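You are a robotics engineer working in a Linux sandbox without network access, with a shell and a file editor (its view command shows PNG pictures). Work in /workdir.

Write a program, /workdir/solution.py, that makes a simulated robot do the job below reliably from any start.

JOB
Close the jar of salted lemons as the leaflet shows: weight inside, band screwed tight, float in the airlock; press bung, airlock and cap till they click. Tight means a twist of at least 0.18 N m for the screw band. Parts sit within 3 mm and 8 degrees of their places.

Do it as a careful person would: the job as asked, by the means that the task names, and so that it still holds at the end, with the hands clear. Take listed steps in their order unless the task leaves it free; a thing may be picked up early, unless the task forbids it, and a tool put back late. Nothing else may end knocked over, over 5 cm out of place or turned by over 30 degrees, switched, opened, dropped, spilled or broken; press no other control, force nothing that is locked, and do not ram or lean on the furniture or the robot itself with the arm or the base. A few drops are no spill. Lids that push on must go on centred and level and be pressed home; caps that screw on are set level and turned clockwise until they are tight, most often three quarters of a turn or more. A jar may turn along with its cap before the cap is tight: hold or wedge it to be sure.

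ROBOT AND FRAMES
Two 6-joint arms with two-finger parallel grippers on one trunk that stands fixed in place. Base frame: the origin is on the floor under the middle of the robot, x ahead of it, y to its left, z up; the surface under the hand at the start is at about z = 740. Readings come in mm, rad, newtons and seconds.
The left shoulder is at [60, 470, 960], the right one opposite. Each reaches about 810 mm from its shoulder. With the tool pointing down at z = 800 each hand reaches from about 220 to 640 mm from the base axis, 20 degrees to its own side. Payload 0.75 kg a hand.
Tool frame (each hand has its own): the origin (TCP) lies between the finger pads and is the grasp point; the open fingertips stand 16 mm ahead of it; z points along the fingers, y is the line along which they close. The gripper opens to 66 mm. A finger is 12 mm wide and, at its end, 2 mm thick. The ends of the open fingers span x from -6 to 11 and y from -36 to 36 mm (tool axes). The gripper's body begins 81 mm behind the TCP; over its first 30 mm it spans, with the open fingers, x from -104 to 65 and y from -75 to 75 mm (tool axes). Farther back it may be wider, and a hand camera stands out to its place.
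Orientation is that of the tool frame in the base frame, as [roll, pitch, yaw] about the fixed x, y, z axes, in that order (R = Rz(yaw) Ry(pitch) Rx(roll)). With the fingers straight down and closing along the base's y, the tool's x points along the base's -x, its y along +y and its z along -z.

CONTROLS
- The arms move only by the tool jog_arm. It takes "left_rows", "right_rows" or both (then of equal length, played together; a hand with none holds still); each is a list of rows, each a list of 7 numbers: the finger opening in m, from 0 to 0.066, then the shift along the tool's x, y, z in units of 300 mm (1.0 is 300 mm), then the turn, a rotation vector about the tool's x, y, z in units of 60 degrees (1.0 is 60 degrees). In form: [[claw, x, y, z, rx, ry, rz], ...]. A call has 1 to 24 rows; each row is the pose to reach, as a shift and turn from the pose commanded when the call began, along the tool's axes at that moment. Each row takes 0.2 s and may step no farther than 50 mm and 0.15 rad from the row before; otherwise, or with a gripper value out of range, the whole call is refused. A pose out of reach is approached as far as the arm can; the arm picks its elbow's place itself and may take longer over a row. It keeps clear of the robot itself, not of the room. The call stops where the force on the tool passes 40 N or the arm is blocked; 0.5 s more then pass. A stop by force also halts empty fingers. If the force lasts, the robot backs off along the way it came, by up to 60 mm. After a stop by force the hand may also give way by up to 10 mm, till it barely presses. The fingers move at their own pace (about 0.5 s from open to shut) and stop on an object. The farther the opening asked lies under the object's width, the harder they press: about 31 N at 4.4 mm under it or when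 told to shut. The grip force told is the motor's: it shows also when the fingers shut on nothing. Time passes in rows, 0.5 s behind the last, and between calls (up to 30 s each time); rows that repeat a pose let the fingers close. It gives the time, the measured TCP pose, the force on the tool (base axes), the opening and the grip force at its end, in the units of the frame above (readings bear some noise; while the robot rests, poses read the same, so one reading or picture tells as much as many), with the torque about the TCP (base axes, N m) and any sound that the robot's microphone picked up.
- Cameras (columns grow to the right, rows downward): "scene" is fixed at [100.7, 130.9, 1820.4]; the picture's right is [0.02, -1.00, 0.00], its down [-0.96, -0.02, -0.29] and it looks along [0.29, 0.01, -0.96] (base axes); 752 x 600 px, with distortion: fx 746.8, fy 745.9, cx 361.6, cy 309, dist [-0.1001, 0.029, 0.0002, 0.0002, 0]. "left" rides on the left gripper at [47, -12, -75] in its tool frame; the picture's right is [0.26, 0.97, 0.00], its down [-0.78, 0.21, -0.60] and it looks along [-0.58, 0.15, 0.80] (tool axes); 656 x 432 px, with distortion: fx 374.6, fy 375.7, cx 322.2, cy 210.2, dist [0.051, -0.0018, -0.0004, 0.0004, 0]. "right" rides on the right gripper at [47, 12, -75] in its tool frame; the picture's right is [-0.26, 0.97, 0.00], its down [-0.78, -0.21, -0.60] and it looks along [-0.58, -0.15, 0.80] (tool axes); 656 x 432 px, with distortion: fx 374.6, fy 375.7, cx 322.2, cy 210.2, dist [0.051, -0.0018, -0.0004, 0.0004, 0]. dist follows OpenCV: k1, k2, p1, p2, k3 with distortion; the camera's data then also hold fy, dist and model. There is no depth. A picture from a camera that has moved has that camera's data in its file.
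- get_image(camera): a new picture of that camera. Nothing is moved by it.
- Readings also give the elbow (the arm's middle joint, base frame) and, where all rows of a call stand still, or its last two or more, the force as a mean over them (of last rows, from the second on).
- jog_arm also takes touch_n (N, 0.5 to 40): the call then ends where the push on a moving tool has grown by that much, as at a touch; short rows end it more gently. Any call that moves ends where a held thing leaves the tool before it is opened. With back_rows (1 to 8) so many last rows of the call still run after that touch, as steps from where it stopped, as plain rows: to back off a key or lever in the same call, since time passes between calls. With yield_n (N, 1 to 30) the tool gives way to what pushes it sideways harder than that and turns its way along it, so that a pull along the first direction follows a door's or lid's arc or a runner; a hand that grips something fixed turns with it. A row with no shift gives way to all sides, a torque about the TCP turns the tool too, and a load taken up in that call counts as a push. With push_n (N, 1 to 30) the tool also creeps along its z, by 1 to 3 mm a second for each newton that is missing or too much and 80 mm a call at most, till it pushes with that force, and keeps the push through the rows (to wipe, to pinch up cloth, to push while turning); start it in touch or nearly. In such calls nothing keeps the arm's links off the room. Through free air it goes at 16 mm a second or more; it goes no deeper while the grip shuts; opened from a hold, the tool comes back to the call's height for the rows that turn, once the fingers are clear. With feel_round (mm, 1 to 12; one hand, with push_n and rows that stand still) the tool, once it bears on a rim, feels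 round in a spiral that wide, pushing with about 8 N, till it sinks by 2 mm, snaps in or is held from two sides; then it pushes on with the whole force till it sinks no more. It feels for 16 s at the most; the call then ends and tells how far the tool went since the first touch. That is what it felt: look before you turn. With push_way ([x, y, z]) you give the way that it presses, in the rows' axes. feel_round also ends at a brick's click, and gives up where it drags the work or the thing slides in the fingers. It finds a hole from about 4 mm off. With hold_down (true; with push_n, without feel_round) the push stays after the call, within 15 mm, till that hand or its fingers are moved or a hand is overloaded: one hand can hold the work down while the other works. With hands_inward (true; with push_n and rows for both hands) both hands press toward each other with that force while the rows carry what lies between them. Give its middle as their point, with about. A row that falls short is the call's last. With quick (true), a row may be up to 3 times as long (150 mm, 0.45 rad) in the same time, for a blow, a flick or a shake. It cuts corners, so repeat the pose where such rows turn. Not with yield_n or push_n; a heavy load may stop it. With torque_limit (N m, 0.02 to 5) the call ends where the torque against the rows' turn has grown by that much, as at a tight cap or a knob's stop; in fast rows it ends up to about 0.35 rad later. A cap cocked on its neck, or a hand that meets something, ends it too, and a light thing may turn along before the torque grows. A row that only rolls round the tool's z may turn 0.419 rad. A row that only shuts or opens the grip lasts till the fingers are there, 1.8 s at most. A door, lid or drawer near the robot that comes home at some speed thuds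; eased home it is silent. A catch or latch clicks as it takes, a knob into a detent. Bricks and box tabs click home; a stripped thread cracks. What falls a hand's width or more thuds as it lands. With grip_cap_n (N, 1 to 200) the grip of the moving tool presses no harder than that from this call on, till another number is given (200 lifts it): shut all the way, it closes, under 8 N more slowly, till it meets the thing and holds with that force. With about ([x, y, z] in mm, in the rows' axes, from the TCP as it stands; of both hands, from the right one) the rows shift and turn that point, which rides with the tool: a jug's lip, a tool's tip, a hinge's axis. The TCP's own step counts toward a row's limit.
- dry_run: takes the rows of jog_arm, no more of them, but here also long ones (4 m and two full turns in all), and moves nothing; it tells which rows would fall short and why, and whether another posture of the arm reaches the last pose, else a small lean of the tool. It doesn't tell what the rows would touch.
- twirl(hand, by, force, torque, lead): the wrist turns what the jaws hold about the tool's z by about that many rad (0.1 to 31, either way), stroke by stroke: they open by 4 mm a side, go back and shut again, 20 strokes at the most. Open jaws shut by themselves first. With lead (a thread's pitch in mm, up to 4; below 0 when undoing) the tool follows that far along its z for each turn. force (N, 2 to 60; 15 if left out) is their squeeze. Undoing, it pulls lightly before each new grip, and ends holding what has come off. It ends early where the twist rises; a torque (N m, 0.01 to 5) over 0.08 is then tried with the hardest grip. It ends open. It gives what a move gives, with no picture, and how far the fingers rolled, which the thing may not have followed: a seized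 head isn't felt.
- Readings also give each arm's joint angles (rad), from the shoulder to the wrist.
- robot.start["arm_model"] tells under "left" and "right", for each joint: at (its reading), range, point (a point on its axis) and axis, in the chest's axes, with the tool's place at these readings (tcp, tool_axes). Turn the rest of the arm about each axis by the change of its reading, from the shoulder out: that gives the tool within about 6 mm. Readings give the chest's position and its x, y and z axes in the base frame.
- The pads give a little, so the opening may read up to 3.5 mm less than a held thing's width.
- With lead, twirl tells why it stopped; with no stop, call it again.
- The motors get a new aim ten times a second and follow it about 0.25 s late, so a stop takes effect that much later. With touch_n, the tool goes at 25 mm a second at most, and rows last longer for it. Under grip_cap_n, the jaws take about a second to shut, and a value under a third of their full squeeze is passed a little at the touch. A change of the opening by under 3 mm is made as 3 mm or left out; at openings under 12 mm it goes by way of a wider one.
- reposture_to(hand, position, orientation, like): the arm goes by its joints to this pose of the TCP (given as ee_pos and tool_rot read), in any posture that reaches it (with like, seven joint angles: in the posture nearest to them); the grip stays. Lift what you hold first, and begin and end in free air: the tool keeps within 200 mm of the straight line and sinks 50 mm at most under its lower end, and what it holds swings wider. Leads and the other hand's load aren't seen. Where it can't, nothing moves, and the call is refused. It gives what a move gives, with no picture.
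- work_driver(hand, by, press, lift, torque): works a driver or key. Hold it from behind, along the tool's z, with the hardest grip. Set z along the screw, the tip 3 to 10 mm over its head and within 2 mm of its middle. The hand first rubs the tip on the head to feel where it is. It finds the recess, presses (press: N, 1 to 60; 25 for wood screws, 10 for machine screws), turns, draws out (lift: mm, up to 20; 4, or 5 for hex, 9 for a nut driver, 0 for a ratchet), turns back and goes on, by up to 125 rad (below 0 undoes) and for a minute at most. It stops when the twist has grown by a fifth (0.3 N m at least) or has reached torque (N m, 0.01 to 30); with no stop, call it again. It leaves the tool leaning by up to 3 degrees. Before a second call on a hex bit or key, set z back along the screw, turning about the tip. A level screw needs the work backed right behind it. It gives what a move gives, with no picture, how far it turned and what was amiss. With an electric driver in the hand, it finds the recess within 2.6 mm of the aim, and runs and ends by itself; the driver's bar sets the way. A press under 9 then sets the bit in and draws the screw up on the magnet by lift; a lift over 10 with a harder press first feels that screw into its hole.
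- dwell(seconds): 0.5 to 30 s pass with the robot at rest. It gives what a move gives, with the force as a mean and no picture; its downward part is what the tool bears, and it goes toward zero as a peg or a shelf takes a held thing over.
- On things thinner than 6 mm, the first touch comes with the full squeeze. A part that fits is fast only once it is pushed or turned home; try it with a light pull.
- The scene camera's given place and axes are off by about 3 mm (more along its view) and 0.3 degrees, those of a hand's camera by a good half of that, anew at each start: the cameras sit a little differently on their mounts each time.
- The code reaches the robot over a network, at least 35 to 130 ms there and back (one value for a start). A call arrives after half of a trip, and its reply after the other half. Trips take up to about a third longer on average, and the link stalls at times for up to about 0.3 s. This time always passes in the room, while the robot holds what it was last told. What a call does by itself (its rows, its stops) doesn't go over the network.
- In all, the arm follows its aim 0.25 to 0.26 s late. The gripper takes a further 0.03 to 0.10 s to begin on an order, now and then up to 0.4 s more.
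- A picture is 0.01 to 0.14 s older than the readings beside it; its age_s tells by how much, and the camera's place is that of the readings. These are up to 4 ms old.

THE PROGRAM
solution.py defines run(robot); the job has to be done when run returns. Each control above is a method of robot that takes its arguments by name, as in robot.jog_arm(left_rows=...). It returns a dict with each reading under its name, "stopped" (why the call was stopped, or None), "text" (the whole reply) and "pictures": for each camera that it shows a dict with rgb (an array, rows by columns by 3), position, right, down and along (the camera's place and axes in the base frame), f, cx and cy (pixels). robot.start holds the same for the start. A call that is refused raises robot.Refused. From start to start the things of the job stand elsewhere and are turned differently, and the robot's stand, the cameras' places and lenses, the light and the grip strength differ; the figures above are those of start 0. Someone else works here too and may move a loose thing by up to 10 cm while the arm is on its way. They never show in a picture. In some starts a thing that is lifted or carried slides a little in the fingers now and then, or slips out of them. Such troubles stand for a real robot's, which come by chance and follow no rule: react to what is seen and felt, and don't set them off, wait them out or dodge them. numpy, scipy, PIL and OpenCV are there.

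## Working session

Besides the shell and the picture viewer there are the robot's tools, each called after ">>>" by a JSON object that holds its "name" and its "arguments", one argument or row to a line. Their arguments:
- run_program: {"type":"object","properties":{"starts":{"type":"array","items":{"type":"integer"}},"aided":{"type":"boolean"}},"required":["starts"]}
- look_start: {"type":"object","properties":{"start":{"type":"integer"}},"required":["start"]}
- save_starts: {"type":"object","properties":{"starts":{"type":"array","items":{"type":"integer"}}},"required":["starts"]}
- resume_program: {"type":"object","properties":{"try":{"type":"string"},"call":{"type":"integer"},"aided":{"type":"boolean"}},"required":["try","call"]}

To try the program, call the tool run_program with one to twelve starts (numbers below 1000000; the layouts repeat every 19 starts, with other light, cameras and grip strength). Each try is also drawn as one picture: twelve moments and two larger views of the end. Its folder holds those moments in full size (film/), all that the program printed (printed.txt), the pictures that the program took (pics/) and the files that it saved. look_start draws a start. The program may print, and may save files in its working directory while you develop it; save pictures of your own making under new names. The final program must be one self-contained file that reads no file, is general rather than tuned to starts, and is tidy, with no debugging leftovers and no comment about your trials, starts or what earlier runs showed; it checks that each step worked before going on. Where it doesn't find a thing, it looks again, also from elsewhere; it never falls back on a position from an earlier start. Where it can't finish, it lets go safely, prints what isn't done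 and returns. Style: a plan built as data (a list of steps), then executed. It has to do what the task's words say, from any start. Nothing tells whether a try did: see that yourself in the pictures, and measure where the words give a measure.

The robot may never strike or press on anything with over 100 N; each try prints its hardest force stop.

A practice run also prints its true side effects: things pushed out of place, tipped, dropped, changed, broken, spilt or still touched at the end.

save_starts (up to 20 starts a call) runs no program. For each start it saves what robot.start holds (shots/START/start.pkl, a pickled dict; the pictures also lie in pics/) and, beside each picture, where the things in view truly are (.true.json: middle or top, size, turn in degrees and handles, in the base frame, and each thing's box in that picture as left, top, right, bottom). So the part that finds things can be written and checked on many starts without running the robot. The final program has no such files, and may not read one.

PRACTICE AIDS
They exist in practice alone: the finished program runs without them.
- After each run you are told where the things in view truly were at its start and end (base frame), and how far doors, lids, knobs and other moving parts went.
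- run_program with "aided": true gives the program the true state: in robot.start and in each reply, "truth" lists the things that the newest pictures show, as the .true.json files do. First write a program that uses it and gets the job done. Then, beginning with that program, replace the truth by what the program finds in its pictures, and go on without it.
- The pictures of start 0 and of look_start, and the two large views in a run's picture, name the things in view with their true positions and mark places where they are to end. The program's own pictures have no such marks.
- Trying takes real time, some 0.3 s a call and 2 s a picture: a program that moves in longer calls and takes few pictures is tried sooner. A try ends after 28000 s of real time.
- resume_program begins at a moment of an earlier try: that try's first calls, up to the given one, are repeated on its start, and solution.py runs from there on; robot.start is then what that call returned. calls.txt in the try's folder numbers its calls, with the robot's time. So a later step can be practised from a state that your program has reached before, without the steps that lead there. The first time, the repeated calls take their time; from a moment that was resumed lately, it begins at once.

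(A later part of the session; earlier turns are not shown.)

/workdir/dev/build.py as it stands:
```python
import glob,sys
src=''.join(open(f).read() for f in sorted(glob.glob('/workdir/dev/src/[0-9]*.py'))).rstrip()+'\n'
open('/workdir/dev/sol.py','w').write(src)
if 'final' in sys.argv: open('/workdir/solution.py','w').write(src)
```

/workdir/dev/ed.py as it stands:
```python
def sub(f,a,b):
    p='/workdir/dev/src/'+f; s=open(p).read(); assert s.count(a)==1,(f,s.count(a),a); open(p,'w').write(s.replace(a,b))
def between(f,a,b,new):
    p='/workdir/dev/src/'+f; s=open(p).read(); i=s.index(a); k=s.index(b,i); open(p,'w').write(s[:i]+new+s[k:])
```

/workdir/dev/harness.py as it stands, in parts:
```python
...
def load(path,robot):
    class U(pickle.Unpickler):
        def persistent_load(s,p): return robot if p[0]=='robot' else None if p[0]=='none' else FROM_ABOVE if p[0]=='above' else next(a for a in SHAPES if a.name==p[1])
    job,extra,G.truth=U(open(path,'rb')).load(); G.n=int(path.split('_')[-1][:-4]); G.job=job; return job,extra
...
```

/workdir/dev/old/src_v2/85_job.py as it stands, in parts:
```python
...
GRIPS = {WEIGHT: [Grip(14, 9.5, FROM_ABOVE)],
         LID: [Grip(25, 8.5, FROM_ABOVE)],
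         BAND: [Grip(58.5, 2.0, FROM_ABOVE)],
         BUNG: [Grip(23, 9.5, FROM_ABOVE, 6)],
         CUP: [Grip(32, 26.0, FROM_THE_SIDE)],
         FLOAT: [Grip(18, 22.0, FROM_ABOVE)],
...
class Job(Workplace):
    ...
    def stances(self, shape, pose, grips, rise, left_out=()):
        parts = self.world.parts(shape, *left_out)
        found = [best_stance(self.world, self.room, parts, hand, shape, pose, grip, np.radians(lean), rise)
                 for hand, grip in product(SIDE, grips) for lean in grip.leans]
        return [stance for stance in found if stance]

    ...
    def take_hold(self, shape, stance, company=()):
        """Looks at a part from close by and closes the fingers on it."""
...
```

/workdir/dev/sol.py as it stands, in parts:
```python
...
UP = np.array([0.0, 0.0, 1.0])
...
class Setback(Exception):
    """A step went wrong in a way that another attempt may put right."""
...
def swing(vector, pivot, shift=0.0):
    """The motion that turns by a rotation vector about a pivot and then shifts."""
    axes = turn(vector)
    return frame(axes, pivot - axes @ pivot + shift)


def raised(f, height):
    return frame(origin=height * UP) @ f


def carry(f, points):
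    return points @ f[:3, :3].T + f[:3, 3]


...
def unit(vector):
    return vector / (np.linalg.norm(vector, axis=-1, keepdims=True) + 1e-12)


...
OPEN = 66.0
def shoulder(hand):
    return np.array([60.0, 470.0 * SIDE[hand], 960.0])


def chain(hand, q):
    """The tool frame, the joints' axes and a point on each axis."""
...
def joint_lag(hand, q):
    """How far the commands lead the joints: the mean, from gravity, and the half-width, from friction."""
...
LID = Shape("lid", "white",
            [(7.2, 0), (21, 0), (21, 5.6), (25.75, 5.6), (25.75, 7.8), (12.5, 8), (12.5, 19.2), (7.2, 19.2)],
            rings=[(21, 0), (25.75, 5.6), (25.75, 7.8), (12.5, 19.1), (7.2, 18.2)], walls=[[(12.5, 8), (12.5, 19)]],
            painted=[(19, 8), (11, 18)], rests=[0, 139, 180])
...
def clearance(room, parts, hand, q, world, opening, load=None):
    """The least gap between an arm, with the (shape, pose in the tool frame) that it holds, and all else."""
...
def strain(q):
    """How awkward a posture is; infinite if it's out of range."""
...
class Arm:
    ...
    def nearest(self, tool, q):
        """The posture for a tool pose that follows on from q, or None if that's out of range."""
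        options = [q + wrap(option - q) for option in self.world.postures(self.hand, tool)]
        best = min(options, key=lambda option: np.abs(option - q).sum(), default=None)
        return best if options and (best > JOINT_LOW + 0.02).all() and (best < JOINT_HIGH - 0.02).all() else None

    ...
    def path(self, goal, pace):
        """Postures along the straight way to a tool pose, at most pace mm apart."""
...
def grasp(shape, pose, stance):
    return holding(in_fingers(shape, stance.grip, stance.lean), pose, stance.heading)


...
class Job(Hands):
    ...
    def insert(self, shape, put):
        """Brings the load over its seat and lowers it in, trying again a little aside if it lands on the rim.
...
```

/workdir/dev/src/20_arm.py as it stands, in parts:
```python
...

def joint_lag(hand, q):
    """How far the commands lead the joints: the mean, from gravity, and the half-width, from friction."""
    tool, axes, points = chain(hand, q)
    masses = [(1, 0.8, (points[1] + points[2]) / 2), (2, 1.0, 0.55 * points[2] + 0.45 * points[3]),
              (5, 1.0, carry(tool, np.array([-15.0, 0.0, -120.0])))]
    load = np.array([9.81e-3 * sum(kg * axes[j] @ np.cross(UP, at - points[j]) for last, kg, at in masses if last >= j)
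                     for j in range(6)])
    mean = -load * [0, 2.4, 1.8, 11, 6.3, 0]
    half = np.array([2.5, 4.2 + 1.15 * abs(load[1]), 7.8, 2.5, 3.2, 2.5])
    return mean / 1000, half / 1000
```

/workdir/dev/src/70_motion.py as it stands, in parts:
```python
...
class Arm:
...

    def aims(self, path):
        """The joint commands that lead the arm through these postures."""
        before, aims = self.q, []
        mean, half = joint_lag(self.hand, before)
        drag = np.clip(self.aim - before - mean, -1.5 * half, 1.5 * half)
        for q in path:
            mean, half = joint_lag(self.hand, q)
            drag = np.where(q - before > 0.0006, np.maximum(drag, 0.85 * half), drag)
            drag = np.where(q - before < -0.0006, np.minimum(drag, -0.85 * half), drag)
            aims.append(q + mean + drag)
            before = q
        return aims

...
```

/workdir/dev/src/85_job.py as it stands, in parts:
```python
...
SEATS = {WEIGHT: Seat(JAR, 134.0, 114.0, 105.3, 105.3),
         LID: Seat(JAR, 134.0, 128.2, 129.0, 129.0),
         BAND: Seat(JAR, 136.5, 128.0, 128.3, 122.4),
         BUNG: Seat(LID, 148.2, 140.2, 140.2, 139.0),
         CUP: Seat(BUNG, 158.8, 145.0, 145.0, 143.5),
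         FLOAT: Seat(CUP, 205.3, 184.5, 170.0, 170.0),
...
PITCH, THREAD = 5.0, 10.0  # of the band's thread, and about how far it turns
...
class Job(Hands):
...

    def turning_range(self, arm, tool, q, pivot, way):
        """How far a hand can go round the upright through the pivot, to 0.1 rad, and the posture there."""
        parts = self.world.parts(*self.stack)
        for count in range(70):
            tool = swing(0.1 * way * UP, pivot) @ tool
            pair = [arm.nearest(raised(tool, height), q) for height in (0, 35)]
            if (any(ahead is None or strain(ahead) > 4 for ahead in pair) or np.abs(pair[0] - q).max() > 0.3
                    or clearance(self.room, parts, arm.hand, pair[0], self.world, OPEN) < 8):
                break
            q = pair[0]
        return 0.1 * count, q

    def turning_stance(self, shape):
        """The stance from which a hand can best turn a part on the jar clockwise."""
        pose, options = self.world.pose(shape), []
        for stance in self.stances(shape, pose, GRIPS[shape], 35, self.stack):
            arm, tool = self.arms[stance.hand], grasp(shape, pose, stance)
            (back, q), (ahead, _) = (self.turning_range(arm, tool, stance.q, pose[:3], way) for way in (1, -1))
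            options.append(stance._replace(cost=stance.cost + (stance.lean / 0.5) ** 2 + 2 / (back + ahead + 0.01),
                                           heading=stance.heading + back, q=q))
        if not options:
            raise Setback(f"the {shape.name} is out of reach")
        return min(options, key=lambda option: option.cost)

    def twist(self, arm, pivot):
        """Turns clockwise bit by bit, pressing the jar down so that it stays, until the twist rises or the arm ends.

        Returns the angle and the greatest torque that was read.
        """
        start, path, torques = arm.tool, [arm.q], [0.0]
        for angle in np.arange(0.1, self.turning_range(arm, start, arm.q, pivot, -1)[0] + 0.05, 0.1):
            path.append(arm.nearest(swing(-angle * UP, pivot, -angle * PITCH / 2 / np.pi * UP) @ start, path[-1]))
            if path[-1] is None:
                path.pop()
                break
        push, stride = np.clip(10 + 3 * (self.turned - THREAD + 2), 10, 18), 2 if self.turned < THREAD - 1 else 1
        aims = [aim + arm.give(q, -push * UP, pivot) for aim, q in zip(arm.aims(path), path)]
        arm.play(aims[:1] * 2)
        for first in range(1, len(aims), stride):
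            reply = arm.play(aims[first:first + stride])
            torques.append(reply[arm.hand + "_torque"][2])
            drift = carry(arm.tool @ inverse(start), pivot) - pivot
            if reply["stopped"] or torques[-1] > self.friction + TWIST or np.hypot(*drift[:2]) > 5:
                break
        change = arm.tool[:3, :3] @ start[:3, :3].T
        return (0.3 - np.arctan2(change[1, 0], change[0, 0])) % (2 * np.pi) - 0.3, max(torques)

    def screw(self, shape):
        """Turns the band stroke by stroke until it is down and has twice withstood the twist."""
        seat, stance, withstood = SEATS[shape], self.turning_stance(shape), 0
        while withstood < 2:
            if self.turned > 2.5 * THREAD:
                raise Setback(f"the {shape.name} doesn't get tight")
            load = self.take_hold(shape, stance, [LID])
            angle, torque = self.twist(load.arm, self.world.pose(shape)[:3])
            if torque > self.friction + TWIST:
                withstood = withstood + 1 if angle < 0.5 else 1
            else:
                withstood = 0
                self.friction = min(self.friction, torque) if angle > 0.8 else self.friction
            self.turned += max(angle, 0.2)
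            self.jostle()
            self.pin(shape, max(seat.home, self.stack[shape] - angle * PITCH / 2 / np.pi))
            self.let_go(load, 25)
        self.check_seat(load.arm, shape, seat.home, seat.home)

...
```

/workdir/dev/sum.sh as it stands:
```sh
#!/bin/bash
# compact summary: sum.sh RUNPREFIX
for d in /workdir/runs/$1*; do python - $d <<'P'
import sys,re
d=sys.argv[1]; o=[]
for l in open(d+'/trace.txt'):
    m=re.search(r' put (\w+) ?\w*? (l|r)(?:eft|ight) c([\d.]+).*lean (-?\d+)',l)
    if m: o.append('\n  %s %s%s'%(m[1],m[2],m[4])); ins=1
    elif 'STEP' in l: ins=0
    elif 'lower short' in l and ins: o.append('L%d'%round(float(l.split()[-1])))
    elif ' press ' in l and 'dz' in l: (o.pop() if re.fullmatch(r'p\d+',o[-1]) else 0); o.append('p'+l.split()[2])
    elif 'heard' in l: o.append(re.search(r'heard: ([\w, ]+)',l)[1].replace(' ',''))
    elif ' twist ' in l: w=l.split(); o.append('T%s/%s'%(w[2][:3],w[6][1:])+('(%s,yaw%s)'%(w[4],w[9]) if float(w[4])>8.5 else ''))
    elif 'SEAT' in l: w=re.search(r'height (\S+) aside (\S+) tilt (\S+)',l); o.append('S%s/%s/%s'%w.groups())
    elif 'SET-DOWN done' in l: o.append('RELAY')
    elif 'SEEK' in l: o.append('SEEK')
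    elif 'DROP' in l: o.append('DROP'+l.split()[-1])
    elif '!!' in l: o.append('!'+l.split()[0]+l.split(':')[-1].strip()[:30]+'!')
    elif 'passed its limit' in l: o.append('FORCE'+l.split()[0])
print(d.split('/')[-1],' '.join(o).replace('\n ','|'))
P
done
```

>>> {"name": "run_program", "arguments": {
  "starts": [1017,1018,1006,1008,1005],
  "aided": true
}}

```text
start 1017: the program ran to its end; ended at 684 s after 552 calls; force stops 0; side effects: none; picture: runs/065_start1017/film.png
truly, at the start (base frame, mm): lemon jar middle [527.0, 100.0, 807.0], turned -32.0 degrees; brown weight middle [363.0, 184.0, 751.0], turned 16.0 degrees; white jar lid middle [455.0, -185.0, 750.0], turned 92.0 degrees; orange float middle [564.0, -107.0, 756.0], turned 157.0 degrees; screw band middle [484.0, -48.0, 749.0], turned -166.0 degrees; red bung middle [397.0, 122.0, 750.0], turned 170.0 degrees; airlock cup middle [314.0, 152.0, 756.0], turned -104.0 degrees; green airlock cap middle [567.0, -218.0, 746.0], turned -31.0 degrees; airlock drainer middle [530.0, 280.0, 754.0], turned -90.0 degrees
truly, at the end (base frame, mm): lemon jar middle [522.0, 99.0, 807.0], turned -39.0 degrees; white jar lid middle [522.0, 99.0, 879.0], turned 84.0 degrees; screw band middle [522.0, 99.0, 872.0], turned -64.0 degrees; red bung middle [522.0, 98.0, 889.0], turned 141.0 degrees; airlock cup middle [522.0, 98.0, 915.0], turned -139.0 degrees; green airlock cap middle [522.0, 98.0, 943.0], turned 10.0 degrees; green pizza box lid flap middle [330.0, -695.0, 741.0], turned to 0.0 degrees (shut 90.0, open 0.0); airlock drainer middle [530.0, 280.0, 754.0], turned -90.0 degrees
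truly, parts that move: green pizza box lid flap turns from 90 (shut) to 0 (open) degrees: 0 at the start, 0 to 0 on the way, 0 at the end

start 1018: the program ran to its end; ended at 526 s after 427 calls; force stops 0; side effects: none; picture: runs/065_start1018/film.png
truly, at the start (base frame, mm): lemon jar middle [382.0, 23.0, 807.0], turned -13.0 degrees; brown weight middle [422.0, 133.0, 751.0], turned 141.0 degrees; white jar lid middle [440.0, -108.0, 750.0], turned -113.0 degrees; orange float middle [330.0, 185.0, 756.0], turned -87.0 degrees; screw band middle [514.0, -255.0, 749.0], turned -79.0 degrees; red bung middle [393.0, 271.0, 750.0], turned -102.0 degrees; airlock cup middle [577.0, 307.0, 756.0], turned -85.0 degrees; green airlock cap middle [502.0, -16.0, 746.0], turned -87.0 degrees; airlock drainer middle [480.0, 280.0, 754.0], turned -90.0 degrees; leaflet middle [649.0, 47.0, 873.0], turned -89.0 degrees
truly, at the end (base frame, mm): lemon jar middle [382.0, 23.0, 807.0], turned -13.0 degrees; white jar lid middle [382.0, 24.0, 879.0], turned 159.0 degrees; screw band middle [382.0, 23.0, 872.0], turned -168.0 degrees; red bung middle [382.0, 24.0, 890.0], turned -132.0 degrees; airlock cup middle [382.0, 24.0, 915.0], turned 171.0 degrees; green airlock cap middle [382.0, 24.0, 943.0], turned -107.0 degrees; airlock drainer middle [480.0, 280.0, 754.0], turned -90.0 degrees; green pizza box lid flap middle [280.0, -695.0, 741.0], turned to 0.0 degrees (shut 90.0, open 0.0)
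truly, parts that move: green pizza box lid flap turns from 90 (shut) to 0 (open) degrees: 0 at the start, 0 to 0 on the way, 0 at the end

start 1006: the program ran to its end; ended at 633 s after 532 calls; force stops 0; side effects: none; picture: runs/065_start1006/film.png
truly, at the start (base frame, mm): lemon jar middle [460.0, -46.0, 807.0], turned 83.0 degrees; brown weight middle [602.0, 253.0, 751.0], turned -51.0 degrees; white jar lid middle [390.0, -185.0, 750.0], turned -15.0 degrees; orange float middle [558.0, -301.0, 756.0], turned 119.0 degrees; screw band middle [321.0, -35.0, 749.0], turned 165.0 degrees; red bung middle [432.0, 116.0, 750.0], turned 98.0 degrees; airlock cup middle [336.0, 187.0, 756.0], turned -65.0 degrees; green airlock cap middle [460.0, -279.0, 746.0], turned -5.0 degrees; airlock drainer middle [480.0, 180.0, 754.0], turned -90.0 degrees; leaflet middle [634.0, -11.0, 873.0], turned -90.0 degrees; salt mill middle [690.0, 270.0, 830.0], turned -90.0 degrees
truly, at the end (base frame, mm): lemon jar middle [454.0, -47.0, 807.0], turned 69.0 degrees; white jar lid middle [454.0, -47.0, 879.0], turned -142.0 degrees; orange float middle [452.0, -48.0, 926.0], turned 137.0 degrees; screw band middle [454.0, -47.0, 872.0], turned 82.0 degrees; red bung middle [454.0, -47.0, 889.0], turned 37.0 degrees; airlock cup middle [454.0, -47.0, 915.0], turned 129.0 degrees; green airlock cap middle [454.0, -47.0, 943.0], turned -5.0 degrees; airlock drainer middle [480.0, 180.0, 754.0], turned -90.0 degrees

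start 1008: the program ran to its end; ended at 846 s after 705 calls; force stops 0; side effects: none; picture: runs/065_start1008/film.png
truly, at the start (base frame, mm): lemon jar middle [552.0, 24.0, 807.0], turned -30.0 degrees; brown weight middle [490.0, 319.0, 751.0], turned -96.0 degrees; white jar lid middle [399.0, -183.0, 750.0], turned -96.0 degrees; orange float middle [489.0, -74.0, 756.0], turned -160.0 degrees; screw band middle [589.0, -179.0, 749.0], turned -173.0 degrees; red bung middle [431.0, 157.0, 750.0], turned -156.0 degrees; airlock cup middle [507.0, 175.0, 756.0], turned -124.0 degrees; green airlock cap middle [656.0, -305.0, 746.0], turned -111.0 degrees; airlock drainer middle [551.0, 208.0, 754.0], turned -86.0 degrees
truly, at the end (base frame, mm): lemon jar middle [507.0, 5.0, 807.0], turned -96.0 degrees; white jar lid middle [507.0, 5.0, 879.0], turned 86.0 degrees; orange float middle [505.0, 4.0, 926.0], turned 169.0 degrees; screw band middle [507.0, 5.0, 872.0], turned -69.0 degrees; red bung middle [507.0, 5.0, 890.0], turned -89.0 degrees; airlock cup middle [507.0, 5.0, 915.0], turned 97.0 degrees; green airlock cap middle [507.0, 5.0, 943.0], turned -61.0 degrees; green pizza box lid flap middle [380.0, -745.0, 741.0], turned to 0.0 degrees (shut 90.0, open 0.0)
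truly, parts that move: green pizza box lid flap turns from 90 (shut) to 0 (open) degrees: 0 at the start, 0 to 0 on the way, 0 at the end

start 1005: the program ran to its end; ended at 652 s after 556 calls; force stops 0; side effects: none; picture: runs/065_start1005/film.png
truly, at the start (base frame, mm): lemon jar middle [512.0, 62.0, 807.0], turned -80.0 degrees; brown weight middle [394.0, -59.0, 751.0], turned -107.0 degrees; white jar lid middle [371.0, -193.0, 750.0], turned 98.0 degrees; orange float middle [467.0, 173.0, 756.0], turned 134.0 degrees; screw band middle [394.0, 86.0, 749.0], turned 80.0 degrees; red bung middle [415.0, 254.0, 750.0], turned 134.0 degrees; airlock cup middle [346.0, 173.0, 756.0], turned -174.0 degrees; green airlock cap middle [472.0, -165.0, 746.0], turned -56.0 degrees; airlock drainer middle [530.0, 280.0, 754.0], turned -90.0 degrees; leaflet middle [684.0, 50.0, 873.0], turned -91.0 degrees; salt mill middle [740.0, 370.0, 830.0], turned -90.0 degrees
truly, at the end (base frame, mm): lemon jar middle [508.0, 62.0, 807.0], turned -87.0 degrees; white jar lid middle [508.0, 62.0, 879.0], turned -7.0 degrees; orange float middle [509.0, 61.0, 926.0], turned 112.0 degrees; screw band middle [508.0, 62.0, 872.0], turned 144.0 degrees; red bung middle [508.0, 62.0, 889.0], turned 84.0 degrees; airlock cup middle [508.0, 62.0, 915.0], turned 176.0 degrees; green airlock cap middle [508.0, 62.0, 943.0], turned -15.0 degrees; green pizza box lid flap middle [330.0, -695.0, 741.0], turned to 0.0 degrees (shut 90.0, open 0.0); airlock drainer middle [530.0, 280.0, 754.0], turned -90.0 degrees
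truly, parts that move: green pizza box lid flap turns from 90 (shut) to 0 (open) degrees: 0 at the start, 0 to 0 on the way, 0 at the end
```

```bash
cd /workdir; sh dev/sum.sh 065 | cut -c1-700
```

```text
065_start1005 | weight l-24 L-1 S105.0/1.2/0.7 | lid r-40 L1 S128.6/0.4/0.5 | band l-23 L1 L1 S128.9/0.6/0.7 T2.1/.19 T2.1/.23 T2.1/.20 T2.1/.20 T1.1/.55(9.56,yaw-82.0) T0.3/.64(9.91,yaw-88.0) S122.8/0.9/0.2 | bung l23 L2 L2 L1 L3 p8 S140.1/0.8/0.5 p14 snap p16 S138.9/0.5/0.3 SEEK | airlock l-81 L-4 L-1 p12 snap p14 S142.9/0.3/1.2 | float l25 L-3 S168.8/1.5/0.6 | cap r52 L1 S194.7/0.8/0.5 p6 snap p8 S194.3/0.6/0.3
065_start1006 | weight l-32 L-3 S106.0/0.6/0.4 | lid r-16 L1 S127.8/1.1/0.4 | band r-14 L1 L1 S128.8/2.0/0.5 T2.7/.17 T2.7/.16 T2.7/.16 T1.7/.63(9.84,yaw71.0) T0.1/.51(9.98,yaw69.0) S122.3/0.8/0.7 | bung l32 L4 L1 L0 p8 S139.9/1.1/0.4 p16 snap p18 S138.3/1.1/0.7 | airlock l-81 L-2 L-1 p12 snap p14 S143.1/0.9/0.5 | float r29 L-2 S168.1/1.0/1.7 | cap r16 L-1 S195.4/1.0/0.8 p10 snap p12 S195.4/0.6/0.5
065_start1008 | weight l-32 L-1 S106.9/1.5/0.2 | lid r-40 L1 S128.2/0.5/0.2 | band r-40 L3 L1 S128.6/0.6/0.6 T1.6/.21 T1.5/.26 T1.5/.26 T1.5/.21 T1.6/.24 T1.6/.24(9.39,yaw-31.0) T0.2/.30(9.60,yaw-38.0) T0.1/.28(9.79,yaw-50.0) T0.1/.54(9.98,yaw-53.0) T0.1/.32(10.19,yaw-59.0) T0.1/.66(10.37,yaw-68.0) T0.0/.22(10.49,yaw-73.0) T0.1/.37(10.79,yaw-80.0) T0.1/.59(10.98,yaw-91.0) T0.1/.61(11.17,yaw-96.0) S122.6/1.2/0.1 | bung l32 L-1 L1 p8 S139.9/0.7/0.4 p14 snap p16 S138.6/0.9/0.5 RELAY | airlock r-91 L4 L-1 p12 snap p14 S142.9/0.3/1.0 | float r41 L0 S167.5/0.7/1.9 | cap r32 L0 S195.5/1.0/0.7 p6 snap p8 S195.3/0.2/1.3
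065_start1017 | weight l-24 L0 S104.4/0.6/0.4 | lid r49 L1 S129.2/0.0/0.5 | band l-29 L1 L1 S128.5/0.1/0.2 T2.1/.16 T2.0/.12 T2.1/.13 T2.1/.14(8.66,yaw-32.0) T0.9/.45(9.62,yaw-34.0) T0.1/.59(9.77,yaw-39.0) S122.4/0.9/0.2 | bung l23 L-2 L0 p8 S140.0/0.8/0.2 p16 snap p18 S138.6/0.8/0.3 | airlock l-70 L6 L1 L0 p10 snap p12 S143.5/0.8/0.6 RELAY | float l25 L1 S167.7/1.8/1.7 RELAY | cap l24 L1 S196.0/0.8/1.0 p4 snap,pop p6 snap p8 S194.6/1.1/1.3
065_start1018 | weight l8 L0 S105.6/0.7/0.3 | lid r-16 L1 S128.9/0.1/0.3 | band r-14 L-2 L1 S127.9/0.4/0.3 T5.3/.12 T4.1/.44(9.55,yaw-13.0) T0.0/.62(9.59,yaw-13.0) S122.3/0.4/1.2 | bung l8 L0 L0 p8 S139.7/0.4/0.5 p16 snap p18 S138.7/0.5/0.2 | airlock l-90 L-5 L-1 p12 snap p14 S143.1/0.3/1.2 | float l17 L-1 S167.8/2.2/0.9 | cap r23 L0 S196.6/1.0/1.1 p4 snap p6 S194.7/0.0/0.5
```

```bash
cd /workdir; sed -n '/STEP screw/,/STEP place bung/p' runs/065_start1008/trace.txt | grep -E "take|twist|TRUE|EVENT" | cut -c1-170 | awk '!/take/ || !s++'; python - <<'E'
import pickle,sys,re; sys.path.insert(0,'dev'); from sol import *
np.set_printoptions(precision=2,suppress=True,linewidth=200)
L=pickle.load(open('runs/065_start1008/log.pkl','rb'))
ns=[int(l.split()[0][1:]) for l in open('runs/065_start1008/trace.txt') if ' twist ' in l]
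last=None
for e in L:
    if ns[5]-3<=e['n']<=ns[8] and e['w']<59.5:
        p=carry(chain(e['hand'],e['q'])[0],PINCH)
        print(e['n'],e['hand'][0],p,'F',e['F'],'M',e['M'],e['q'],(e['aim']-e['q'])*1000//1)
E
```

```text
#141  take band left c3.3 w58 lean 40 head 360 open 66 q[ 0.9  1.   0.8 -0.6  1.   1.1]
#161  twist 1.60 total 1.60 M 0.21 fr 0.30 -30.0 [552.0, 24.0, 807.0]
#184  twist 1.50 total 3.09 M 0.26 fr 0.21 -30.0 [552.0, 24.0, 807.0]
#207  twist 1.59 total 4.69 M 0.26 fr 0.21 -30.0 [552.0, 24.0, 807.0]
#232  twist 1.50 total 6.19 M 0.21 fr 0.21 -30.0 [552.0, 24.0, 807.0]
#255  twist 1.60 total 7.79 M 0.24 fr 0.21 -30.0 [552.0, 24.0, 807.0]
#278  twist 1.60 total 9.39 M 0.24 fr 0.21 -31.0 [552.0, 24.0, 807.0]
#296 TRUE-MOVE lemon jar [550.0, 24.0, 808.0] -> [546.0, 21.0, 808.0]
#296 TRUE-MOVE brown weight [551.0, 24.0, 856.0] -> [547.0, 21.0, 856.0]
#296 TRUE-MOVE screw band [550.0, 24.0, 872.0] -> [546.0, 21.0, 872.0]
#296  twist 0.20 total 9.60 M 0.30 fr 0.21 -38.0 [546.0, 21.0, 808.0]
#312 TRUE-MOVE lemon jar [546.0, 21.0, 808.0] -> [542.0, 18.0, 808.0]
#312 TRUE-MOVE brown weight [547.0, 21.0, 856.0] -> [543.0, 19.0, 856.0]
#312 TRUE-MOVE white jar lid [547.0, 21.0, 879.0] -> [543.0, 19.0, 879.0]
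#312 TRUE-MOVE screw band [546.0, 21.0, 872.0] -> [542.0, 19.0, 872.0]
#313 TRUE-MOVE white jar lid [543.0, 19.0, 879.0] -> [539.0, 16.0, 879.0]
#313  twist 0.19 total 9.79 M 0.28 fr 0.21 -50.0 [539.0, 15.0, 808.0]
#330  twist 0.18 total 9.98 M 0.54 fr 0.21 -53.0 [537.0, 14.0, 808.0]
#348  twist 0.19 total 10.19 M 0.32 fr 0.21 -59.0 [533.0, 13.0, 807.0]
#367  twist 0.18 total 10.37 M 0.66 fr 0.21 -68.0 [526.0, 12.0, 807.0]
#383 TRUE-MOVE lemon jar [526.0, 12.0, 808.0] -> [522.0, 11.0, 808.0]
#383 TRUE-MOVE brown weight [527.0, 12.0, 856.0] -> [523.0, 12.0, 856.0]
#383 TRUE-MOVE white jar lid [526.0, 12.0, 879.0] -> [522.0, 12.0, 880.0]
#383 TRUE-MOVE screw band [526.0, 12.0, 872.0] -> [521.0, 12.0, 873.0]
#383  twist 0.09 total 10.49 M 0.22 fr 0.21 -73.0 [522.0, 11.0, 808.0]
#401  twist 0.19 total 10.79 M 0.37 fr 0.21 -80.0 [518.0, 9.0, 807.0]
#417 TRUE-MOVE lemon jar [518.0, 9.0, 807.0] -> [514.0, 7.0, 808.0]
#417 TRUE-MOVE brown weight [519.0, 8.0, 855.0] -> [515.0, 6.0, 856.0]
#417 TRUE-MOVE white jar lid [518.0, 9.0, 879.0] -> [514.0, 7.0, 879.0]
#417 TRUE-MOVE screw band [518.0, 9.0, 872.0] -> [514.0, 7.0, 872.0]
#418 TRUE-MOVE lemon jar [514.0, 7.0, 808.0] -> [510.0, 6.0, 807.0]
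#418 TRUE-MOVE screw band [514.0, 7.0, 872.0] -> [510.0, 6.0, 872.0]
#418  twist 0.19 total 10.98 M 0.59 fr 0.21 -91.0 [510.0, 6.0, 807.0]
#435  twist 0.18 total 11.17 M 0.61 fr 0.21 -96.0 [506.0, 5.0, 808.0]
275 l [552.11  23.   869.2 ] F [-6.5, 3.6, 8.4] M [-0.12, -0.36, 0.13] [ 0.68  0.78  1.12  0.36  0.6  -0.58] [ -4.  18. -10.  -8.  28.   7.]
276 l [551.84  22.65 868.79] F [-10.5, 7.4, 10.3] M [-0.1, -0.43, 0.15] [ 0.63  0.83  1.02  0.52  0.76 -0.88] [-4. 12.  3. -5.  9.  2.]
277 l [551.75  22.82 868.52] F [-12.9, 6.9, 10.2] M [0.01, -0.28, 0.2] [ 0.6   0.9   0.88  0.6   0.93 -1.08] [-5. 16. -7. -7. 19. -4.]
278 l [551.36  22.94 868.13] F [-14.6, 8.3, 9.2] M [-0.15, -0.3, 0.24] [ 0.57  1.04  0.62  0.64  1.17 -1.21] [ -4.  12.  -3. -17.  10.   6.]
279 l [551.25  22.83 868.32] F [-17.6, 10.1, 3.9] M [-0.11, -0.4, 0.28] [ 0.57  1.04  0.62  0.64  1.18 -1.21] [-4. -3.  0.  2.  1.  3.]
293 l [553.45  24.62 870.19] F [5.7, -6.7, 5.4] M [0.11, 0.36, 0.23] [ 0.9   0.95  0.79 -0.65  1.03  1.14] [ 1. -9. -1. -6. -5.  0.]
294 l [553.67  24.94 870.08] F [8.8, -8.9, 20.0] M [0.06, 0.18, 0.14] [ 0.9   0.95  0.8  -0.65  1.03  1.14] [ 1. 26. 20. 23.  6. -1.]
295 l [551.26  24.86 870.28] F [16.3, -18.9, 11.4] M [0.25, -0.01, 0.23] [ 0.88  0.89  0.91 -0.63  0.92  1.07] [ -5.   1.  11.  21.   7. -14.]
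296 l [547.61  21.68 869.69] F [13.9, -17.9, 10.7] M [0.35, 0.15, 0.3] [ 0.87  0.85  0.99 -0.59  0.83  0.97] [-12.   2.  12.  16.   6.  -8.]
297 l [547.76  21.25 869.61] F [-8.0, 10.3, 6.0] M [-0.29, -0.01, -0.19] [ 0.87  0.85  0.99 -0.59  0.82  0.97] [-5. -1.  1.  4.  6. -2.]
310 l [548.38  21.22 872.08] F [-3.6, 5.2, 2.7] M [0.15, 0.21, 0.13] [ 0.91  0.95  0.8  -0.65  1.03  1.14] [  1. -12.  -1.  -5.  -5.   6.]
311 l [548.24  21.64 871.81] F [14.2, -15.9, 16.5] M [0.02, -0.19, 0.16] [ 0.91  0.94  0.81 -0.66  1.03  1.16] [  1.  29.  12.  27.  14. -18.]
312 l [543.94  19.38 872.07] F [16.3, -20.4, 8.6] M [0.04, -0.14, 0.28] [ 0.9   0.89  0.91 -0.63  0.93  1.09] [ -9.   2.  14.  19.   5. -28.]
313 l [540.77  16.22 871.74] F [14.2, -19.3, 10.5] M [0.21, 0.08, 0.26] [ 0.89  0.85  0.98 -0.59  0.84  0.99] [-16.   0.  23.  11.  -2. -21.]
314 l [540.41  15.43 871.41] F [-2.0, 2.2, 4.8] M [-0.14, -0.02, -0.08] [ 0.89  0.85  0.99 -0.59  0.83  0.98] [-5.  0. -2. -1.  6.  3.]
327 l [541.88  14.96 873.33] F [6.6, -12.2, 8.0] M [0.23, 0.3, 0.28] [ 0.92  0.95  0.79 -0.66  1.04  1.15] [ -5. -16.   9.  -1.  -9.   5.]
328 l [541.85  15.65 872.93] F [-5.9, 9.7, 17.2] M [-0.09, -0.34, -0.21] [ 0.92  0.94  0.8  -0.66  1.04  1.16] [-3. 27. 19. 26.  9.  3.]
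329 l [539.39  15.38 871.16] F [11.7, -16.7, 10.7] M [0.45, -0.14, 0.23] [ 0.91  0.89  0.91 -0.63  0.94  1.08] [-5.  1. 18. 16.  6.  5.]
330 l [538.38  14.84 870.53] F [10.4, -16.1, 12.2] M [0.47, 0.01, 0.54] [ 0.89  0.85  0.99 -0.6   0.84  1.01] [ -7.   0.  22.  12.   2. -19.]
```

```bash
cd /workdir/dev; python - <<'E'
from ed import *
between('85_job.py','    def turning_range(','    def twist(','''    def turning_range(self, arm, tool, q, pivot, way):
        """The postures, from q on and 0.1 rad apart, in which a hand can go round the upright through the pivot."""
        parts, path = self.world.parts(*self.stack), [q]
        while True:
            tool = swing(0.1 * way * UP, pivot) @ tool
            pair = [arm.nearest(raised(tool, height), path[-1]) for height in (0, 35)]
            if (any(ahead is None or strain(ahead) > 4 for ahead in pair) or np.abs(pair[0] - path[-1]).max() > 0.3
                    or clearance(self.room, parts, arm.hand, pair[0], self.world, OPEN) < 8 or len(path) > 70):
                return path
            path.append(pair[0])

    def turning_stances(self, shape):
        """The stances from which a hand can best turn a part on the jar clockwise: for a long and a short stroke.

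        The short one lies in the middle of the range, where the elbow hardly moves and can't drag the jar.
        """
        pose, options = self.world.pose(shape), []
        for stance in self.stances(shape, pose, GRIPS[shape], 35, self.stack):
            arm, tool = self.arms[stance.hand], grasp(shape, pose, stance)
            back, ahead = (self.turning_range(arm, tool, stance.q, pose[:3], way) for way in (1, -1))
            options.append((stance.cost + (stance.lean / 0.5) ** 2 + 20 / (len(back + ahead) - 1.9), stance, back))
        if not options:
            raise Setback(f"the {shape.name} is out of reach")
        _, stance, back = min(options, key=lambda option: option[0])
        return [stance._replace(heading=stance.heading + 0.1 * (len(way) - 1), q=way[-1]) for way in (back, back[:3])]

''')
between('85_job.py','''        start, path, torques = arm.tool''','''        push, stride''','''        start, path, torques = arm.tool, [arm.q], [0.0]
        for angle in 0.1 * np.arange(1, len(self.turning_range(arm, start, arm.q, pivot, -1))):
            q = arm.nearest(swing(-angle * UP, pivot, -angle * PITCH / 2 / np.pi * UP) @ start, path[-1])
            if q is None:
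                break
            path.append(q)
''')
sub('85_job.py','''        seat, stance, withstood = SEATS[shape], self.turning_stance(shape), 0
''','''        seat, (long, short), withstood = SEATS[shape], self.turning_stances(shape), 0
''')
sub('85_job.py','''self.take_hold(shape, stance, [LID])''','''self.take_hold(shape, short if withstood or self.turned > THREAD - 1 else long, [LID])''')
E
python build.py; grep -n "turning_" src/*.py harness.py | cut -c1-120
```

```text
src/85_job.py:285:    def turning_range(self, arm, tool, q, pivot, way):
src/85_job.py:296:    def turning_stances(self, shape):
src/85_job.py:304:            back, ahead = (self.turning_range(arm, tool, stance.q, pose[:3], way) for way in (1, -1))
src/85_job.py:317:        for angle in 0.1 * np.arange(1, len(self.turning_range(arm, start, arm.q, pivot, -1))):
src/85_job.py:336:        seat, (long, short), withstood = SEATS[shape], self.turning_stances(shape), 0
```

>>> {"name": "run_program", "arguments": {
  "starts": [1027,1046,1036,1024],
  "aided": true
}}

```text
start 1027: the program ran to its end; ended at 776 s after 635 calls; force stops 0; side effects: none; picture: runs/066_start1027/film.png
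truly, at the start (base frame, mm): lemon jar middle [552.0, 23.0, 807.0], turned -30.0 degrees; brown weight middle [491.0, 318.0, 751.0], turned -96.0 degrees; white jar lid middle [399.0, -183.0, 750.0], turned -96.0 degrees; orange float middle [489.0, -74.0, 756.0], turned -160.0 degrees; screw band middle [589.0, -180.0, 749.0], turned -173.0 degrees; red bung middle [431.0, 157.0, 750.0], turned -156.0 degrees; airlock cup middle [507.0, 175.0, 756.0], turned -124.0 degrees; green airlock cap middle [656.0, -305.0, 746.0], turned -111.0 degrees; airlock drainer middle [551.0, 208.0, 754.0], turned -86.0 degrees
truly, at the end (base frame, mm): lemon jar middle [533.0, 19.0, 807.0], turned -60.0 degrees; white jar lid middle [532.0, 18.0, 879.0], turned 154.0 degrees; screw band middle [533.0, 19.0, 872.0], turned -32.0 degrees; red bung middle [532.0, 18.0, 890.0], turned -82.0 degrees; airlock cup middle [532.0, 18.0, 915.0], turned 118.0 degrees; green airlock cap middle [532.0, 18.0, 943.0], turned -51.0 degrees; green pizza box lid flap middle [380.0, -745.0, 741.0], turned to 0.0 degrees (shut 90.0, open 0.0)
truly, parts that move: green pizza box lid flap turns from 90 (shut) to 0 (open) degrees: 0 at the start, 0 to 0 on the way, 0 at the end
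#469 place the airlock cup: the airlock cup isn't where it was

start 1046: the program ran to its end; ended at 808 s after 650 calls; force stops 0; side effects: none; picture: runs/066_start1046/film.png
truly, at the start (base frame, mm): lemon jar middle [552.0, 23.0, 807.0], turned -30.0 degrees; brown weight middle [491.0, 318.0, 751.0], turned -96.0 degrees; white jar lid middle [399.0, -183.0, 750.0], turned -96.0 degrees; orange float middle [489.0, -74.0, 756.0], turned -160.0 degrees; screw band middle [589.0, -180.0, 749.0], turned -173.0 degrees; red bung middle [431.0, 157.0, 750.0], turned -156.0 degrees; airlock cup middle [507.0, 175.0, 756.0], turned -124.0 degrees; green airlock cap middle [656.0, -305.0, 746.0], turned -111.0 degrees; airlock drainer middle [551.0, 208.0, 754.0], turned -86.0 degrees
truly, at the end (base frame, mm): lemon jar middle [524.0, 17.0, 807.0], turned -82.0 degrees; white jar lid middle [524.0, 17.0, 879.0], turned 132.0 degrees; orange float middle [523.0, 16.0, 926.0], turned 170.0 degrees; screw band middle [524.0, 17.0, 872.0], turned -55.0 degrees; red bung middle [524.0, 17.0, 890.0], turned -79.0 degrees; airlock cup middle [524.0, 17.0, 915.0], turned 76.0 degrees; green airlock cap middle [524.0, 17.0, 943.0], turned -52.0 degrees; green pizza box lid flap middle [380.0, -745.0, 741.0], turned to 0.0 degrees (shut 90.0, open 0.0)
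truly, parts that move: green pizza box lid flap turns from 90 (shut) to 0 (open) degrees: 0 at the start, 0 to 0 on the way, 0 at the end

start 1036: the program ran to its end; ended at 719 s after 586 calls; force stops 0; side effects: none; picture: runs/066_start1036/film.png
truly, at the start (base frame, mm): lemon jar middle [527.0, 100.0, 807.0], turned -32.0 degrees; brown weight middle [363.0, 184.0, 751.0], turned 16.0 degrees; white jar lid middle [455.0, -185.0, 750.0], turned 92.0 degrees; orange float middle [564.0, -107.0, 756.0], turned 157.0 degrees; screw band middle [484.0, -48.0, 749.0], turned -166.0 degrees; red bung middle [397.0, 122.0, 750.0], turned 170.0 degrees; airlock cup middle [314.0, 152.0, 756.0], turned -104.0 degrees; green airlock cap middle [567.0, -218.0, 746.0], turned -31.0 degrees; airlock drainer middle [530.0, 280.0, 754.0], turned -90.0 degrees; leaflet middle [711.0, 60.0, 873.0], turned -90.0 degrees
truly, at the end (base frame, mm): lemon jar middle [519.0, 100.0, 807.0], turned -48.0 degrees; white jar lid middle [519.0, 101.0, 879.0], turned 86.0 degrees; screw band middle [519.0, 100.0, 872.0], turned -71.0 degrees; red bung middle [519.0, 101.0, 890.0], turned 177.0 degrees; airlock cup middle [519.0, 101.0, 915.0], turned 156.0 degrees; green airlock cap middle [519.0, 101.0, 943.0], turned -14.0 degrees; green pizza box lid flap middle [330.0, -695.0, 741.0], turned to 0.0 degrees (shut 90.0, open 0.0); airlock drainer middle [530.0, 280.0, 754.0], turned -90.0 degrees
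truly, parts that move: green pizza box lid flap turns from 90 (shut) to 0 (open) degrees: 0 at the start, 0 to 0 on the way, 0 at the end
#368 place the airlock cup: the airlock cup isn't where it was

start 1024: the program ran to its end; ended at 677 s after 559 calls; force stops 0; side effects: none; picture: runs/066_start1024/film.png
truly, at the start (base frame, mm): lemon jar middle [512.0, 62.0, 807.0], turned -80.0 degrees; brown weight middle [394.0, -59.0, 751.0], turned -107.0 degrees; white jar lid middle [371.0, -193.0, 750.0], turned 98.0 degrees; orange float middle [467.0, 173.0, 756.0], turned 134.0 degrees; screw band middle [394.0, 86.0, 749.0], turned 80.0 degrees; red bung middle [415.0, 254.0, 750.0], turned 134.0 degrees; airlock cup middle [346.0, 173.0, 756.0], turned -174.0 degrees; green airlock cap middle [472.0, -165.0, 746.0], turned -56.0 degrees; airlock drainer middle [530.0, 280.0, 754.0], turned -90.0 degrees; leaflet middle [684.0, 50.0, 873.0], turned -91.0 degrees
truly, at the end (base frame, mm): lemon jar middle [504.0, 62.0, 807.0], turned -91.0 degrees; white jar lid middle [504.0, 62.0, 879.0], turned -21.0 degrees; orange float middle [502.0, 62.0, 926.0], turned 122.0 degrees; screw band middle [504.0, 62.0, 872.0], turned 118.0 degrees; red bung middle [504.0, 62.0, 890.0], turned 83.0 degrees; airlock cup middle [504.0, 62.0, 915.0], turned -135.0 degrees; green airlock cap middle [504.0, 62.0, 943.0], turned -29.0 degrees; green pizza box lid flap middle [330.0, -695.0, 741.0], turned to 0.0 degrees (shut 90.0, open 0.0); airlock drainer middle [530.0, 280.0, 754.0], turned -90.0 degrees
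truly, parts that move: green pizza box lid flap turns from 90 (shut) to 0 (open) degrees: 0 at the start, 0 to 0 on the way, 0 at the end
#26 place the weight: the weight isn't where it was
#478 place the cap: the cap isn't where it was
```

```bash
cd /workdir; sh dev/sum.sh 066 | cut -c1-800
```

```text
066_start1024 !#26the weight isn't where it was! SEEK | weight l24 L-2 S105.1/0.4/0.1 | lid r-40 L1 S128.6/0.1/0.5 | band l-23 L4 L1 L1 S128.8/0.2/0.1 T2.1/.18 T2.2/.16 T2.2/.21 T2.2/.20(8.97,yaw-81.0) T0.9/.52(9.93,yaw-88.0) T0.0/.44(10.00,yaw-90.0) S122.3/0.3/0.4 | bung l23 L1 L0 p8 S139.9/0.4/0.1 p16 snap p18 S138.6/0.5/0.2 | airlock l-70 L-3 L-1 p12 snap p14 S143.5/0.9/0.4 | float l26 L-4 S167.9/2.0/0.2 !#478the cap isn't where it was! SEEK | cap r48 L1 S195.4/0.8/0.7 p8 snap p10 S193.8/0.6/0.8
066_start1027 | weight l-40 L-3 S105.6/1.7/0.7 | lid r-40 L2 S129.1/0.4/0.5 | band r-40 L0 L1 S128.3/0.2/0.5 T1.5/.20 T1.6/.22 T1.6/.17 T1.6/.27 T1.6/.22 T1.6/.28(9.50,yaw-32.0) T0.2/.66(9.77,yaw-37.0) T0.3/.31(10.07,yaw-42.0) T0.2/.20(10.28,yaw-54.0) T0.1/.54(10.46,yaw-56.0) T0.2/.61(10.76,yaw-60.0) S122.8/1.1/0.2 | bung l31 L-1 L0 p8 S139.6/0.8/0.4 p14 snap p16 S138.5/0.6/0.3 RELAY !#469the airlock cup isn't where it! SEEK | airlock l-90 L-2 L1 p12 snap p14 S143.6/0.6/0.3 | float r50 L1 S164.7/1.8/3.0 | cap r45 L1 S195.9/0.6/2.1 p6 snap p8 S194.3/0.9/1.6
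066_start1036 | weight l-23 L-3 S104.9/0.9/0.5 | lid r48 L1 S130.0/1.1/0.4 | band l-32 L-2 L1 S128.8/0.5/0.6 T2.1/.13 T2.1/.15 T2.1/.15 T2.2/.14(8.59,yaw-33.0) T1.3/.45(9.95,yaw-43.0) T0.1/.46(10.11,yaw-48.0) S122.3/0.5/0.7 | bung l15 L1 L0 p8 S140.0/0.7/0.2 p16 snap p18 S138.4/0.5/0.4 !#368the airlock cup isn't where it! SEEK | airlock l-89 L1 L0 p12 snap p14 S143.6/0.8/1.1 RELAY | float l25 L1 S168.3/2.5/2.5 RELAY | cap l24 L0 S196.5/0.9/0.6 p4 snap p6 S195.3/0.5/0.8
066_start1046 | weight l-33 L-1 S106.4/0.1/0.2 | lid r-40 L1 S128.7/0.4/0.4 | band r-41 L2 L0 L1 S128.5/0.2/0.3 T1.5/.21 T1.5/.23 T1.6/.21 T1.4/.23 T1.5/.21 T1.6/.19(9.20,yaw-32.0) T0.3/.66(9.59,yaw-38.0) T0.2/.21(9.79,yaw-49.0) T0.2/.54(10.07,yaw-59.0) T0.1/.46(10.25,yaw-68.0) T0.1/.63(10.44,yaw-75.0) T0.2/.63(10.74,yaw-82.0) S122.7/1.1/0.1 | bung l32 L-1 L1 p8 S139.6/0.6/0.2 p14 snap p16 S138.1/1.1/0.1 RELAY | airlock l-90 L1 L-1 p14 snap p16 S143.9/0.3/0.3 | float r40 L-3 S168.0/0.7/1.5 | cap r39 L-4 S196.8/0.8/1.0 p6 snap p8 S194.9/0.8/0.5
```

```bash
cd /workdir; cat > dev/t20.py <<'E'
import pickle,sys,re; sys.path.insert(0,'/workdir/dev'); from sol import *
np.set_printoptions(precision=1,suppress=True,linewidth=200)
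d='/workdir/runs/'+sys.argv[1]; a,b=int(sys.argv[2]),int(sys.argv[3])
L=pickle.load(open(d+'/log.pkl','rb'))
ns=[int(l.split()[0][1:]) for l in open(d+'/trace.txt') if ' twist ' in l]
p0=None
for e in L:
    if ns[a-1]+3<e['n']<=ns[min(b,len(ns)-1)]:
        if e['w']>=60: p0=None; continue
        h=e['hand']; p=carry(chain(h,e['q'])[0],PINCH); r=unit((p-shoulder(h))*[1,1,0]); B=np.array([r,np.cross(UP,r),UP])
        if p0 is None: p0=p; print()
        mean,half=joint_lag(h,e['q'])
        print(e['n'],'d',B@(p-p0),'F',B@e['F'],'Mz %.2f'%e['M'][2],'q',e['q'][1:5].round(2).tolist(),'lead',((e['aim']-e['q']-mean)*1000).round().astype(int).tolist())
E
python dev/t20.py 066_start1046 6 9
```

```text
303 d [0. 0. 0.] F [ 4.2 -0.6  5.9] Mz 0.17 q [0.78, 1.12, -0.36, 0.61] lead [-3, 17, 8, 0, -1, 4]
304 d [-0.2  0.5 -0.2] F [12.1 -1.1 19.4] Mz 0.12 q [0.78, 1.12, -0.36, 0.61] lead [-2, 51, 31, 8, 20, 2]
305 d [-0.9  0.2  0.1] F [21.5 -1.2  8.6] Mz 0.11 q [0.76, 1.14, -0.24, 0.57] lead [-5, 22, 32, 18, 15, -22]
306 d [-1.7 -0.8 -0.4] F [21.6 -0.1 10.2] Mz 0.11 q [0.76, 1.16, -0.09, 0.55] lead [-5, 24, 28, 10, 17, -12]
307 d [-1.3 -4.5 -1.1] F [-10.6  -0.8  16.1] Mz 0.23 q [0.76, 1.16, 0.08, 0.55] lead [-9, 51, 13, 3, 27, -8]
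308 d [-1.6 -4.6 -2. ] F [-7.8 -1.9 15.4] Mz 0.66 q [0.77, 1.14, 0.23, 0.58] lead [-7, 48, 19, -5, 16, -25]
309 d [-1.4 -4.6 -1.9] F [-10.2  -0.7   7.9] Mz 0.01 q [0.77, 1.14, 0.23, 0.58] lead [-5, 24, 13, 1, 5, -8]

325 d [0. 0. 0.] F [ 5.2 -0.3  6.7] Mz 0.19 q [0.77, 1.13, -0.37, 0.61] lead [1, 17, 8, -3, -1, 4]
326 d [-0.1  0.5 -0.2] F [ 5.8 -1.  18.6] Mz -0.03 q [0.77, 1.13, -0.37, 0.61] lead [2, 54, 35, 7, 21, 2]
327 d [-2.1 -2.8 -0.7] F [21.9 -1.3 10.3] Mz 0.21 q [0.76, 1.16, -0.25, 0.57] lead [-8, 27, 30, 19, 15, -40]
328 d [-2.2 -8.4 -1.4] F [21.6 -2.7 10.6] Mz 0.20 q [0.75, 1.17, -0.09, 0.54] lead [-14, 27, 29, 7, 18, -24]
329 d [-2.2 -8.8 -1.1] F [-9.  -0.4  3.2] Mz -0.04 q [0.75, 1.17, -0.08, 0.54] lead [-3, 25, 11, -3, 6, 7]

342 d [0. 0. 0.] F [ 3.8 -1.4  5.9] Mz 0.29 q [0.77, 1.13, -0.38, 0.61] lead [-2, 18, 5, -1, 1, 11]
343 d [-0.   0.3 -0. ] F [ 2.1  0.1 19.8] Mz -0.22 q [0.77, 1.13, -0.38, 0.61] lead [-2, 56, 33, 10, 24, 4]
344 d [-2.6 -0.8 -1.1] F [16.1 -1.5 12.1] Mz 0.41 q [0.76, 1.16, -0.26, 0.57] lead [-6, 27, 32, 20, 9, -21]
345 d [-3.7 -1.5 -2.1] F [16.8 -2.3 11.8] Mz 0.40 q [0.75, 1.18, -0.1, 0.55] lead [-4, 29, 29, 8, 9, -34]
346 d [-4.6 -1.4 -2.7] F [ 9.2 -1.  13. ] Mz 0.54 q [0.75, 1.18, 0.05, 0.55] lead [-3, 31, 23, 7, 13, -42]
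347 d [-4.6 -1.3 -2.5] F [-10.7  -0.8   5.7] Mz 0.11 q [0.75, 1.18, 0.06, 0.55] lead [-2, 25, 11, -5, 5, 6]

360 d [0. 0. 0.] F [ 4.4 -1.   7.3] Mz 0.19 q [0.76, 1.16, -0.39, 0.59] lead [-3, 18, 6, -2, 2, 4]
361 d [-0.4  0.4 -0.3] F [17.4 -0.5 19.7] Mz 0.05 q [0.75, 1.17, -0.4, 0.59] lead [-3, 59, 33, 12, 25, -9]
362 d [-2.6 -3.4 -1.9] F [21.8 -2.  10.8] Mz 0.20 q [0.74, 1.19, -0.27, 0.56] lead [-10, 28, 32, 18, 14, -28]
363 d [-4.1 -5.4 -2.9] F [15.3 -2.9 12.6] Mz 0.46 q [0.73, 1.21, -0.11, 0.53] lead [-11, 32, 24, 9, 18, -29]
```

```bash
cd /workdir/dev; python - <<'E'
from ed import *
sub('20_arm.py','''def joint_lag(hand, q):
    """How far the commands lead the joints: the mean, from gravity, and the half-width, from friction."""
''','''def joint_lag(hand, q, push=0.0):
    """How far the commands lead the joints: the mean, from gravity, and the half-width, from friction.

    The shoulder's friction grows with its load, of which a downward push takes some away.
    """
''')
sub('20_arm.py','''    half = np.array([2.5, 4.2 + 1.15 * abs(load[1]), 7.8, 2.5, 3.2, 2.5])
''','''    relief = push / 1000 * axes[1] @ np.cross(UP, tool[:3, 3] - points[1])
    half = np.array([2.5, 4.2 + 1.15 * abs(load[1] - relief), 7.8, 2.5, 3.2, 2.5])
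''')
sub('70_motion.py','''    def aims(self, path):''','''    def aims(self, path, push=0.0):''')
sub('70_motion.py','''joint_lag(self.hand, before)''','''joint_lag(self.hand, before, push)''')
sub('70_motion.py','''        for q in path:
            mean, half = joint_lag(self.hand, q)''','''        for q in path:
            mean, half = joint_lag(self.hand, q, push)''')
sub('85_job.py','zip(arm.aims(path), path)','zip(arm.aims(path, push), path)')
sub('85_job.py','''            else:
                withstood = 0
                self.friction = min(self.friction, torque) if angle > 0.8 else self.friction
''','''            elif angle > 0.8:
                withstood, self.friction = 0, min(self.friction, torque)
''')
E
python build.py
```

```text
(no output)
```

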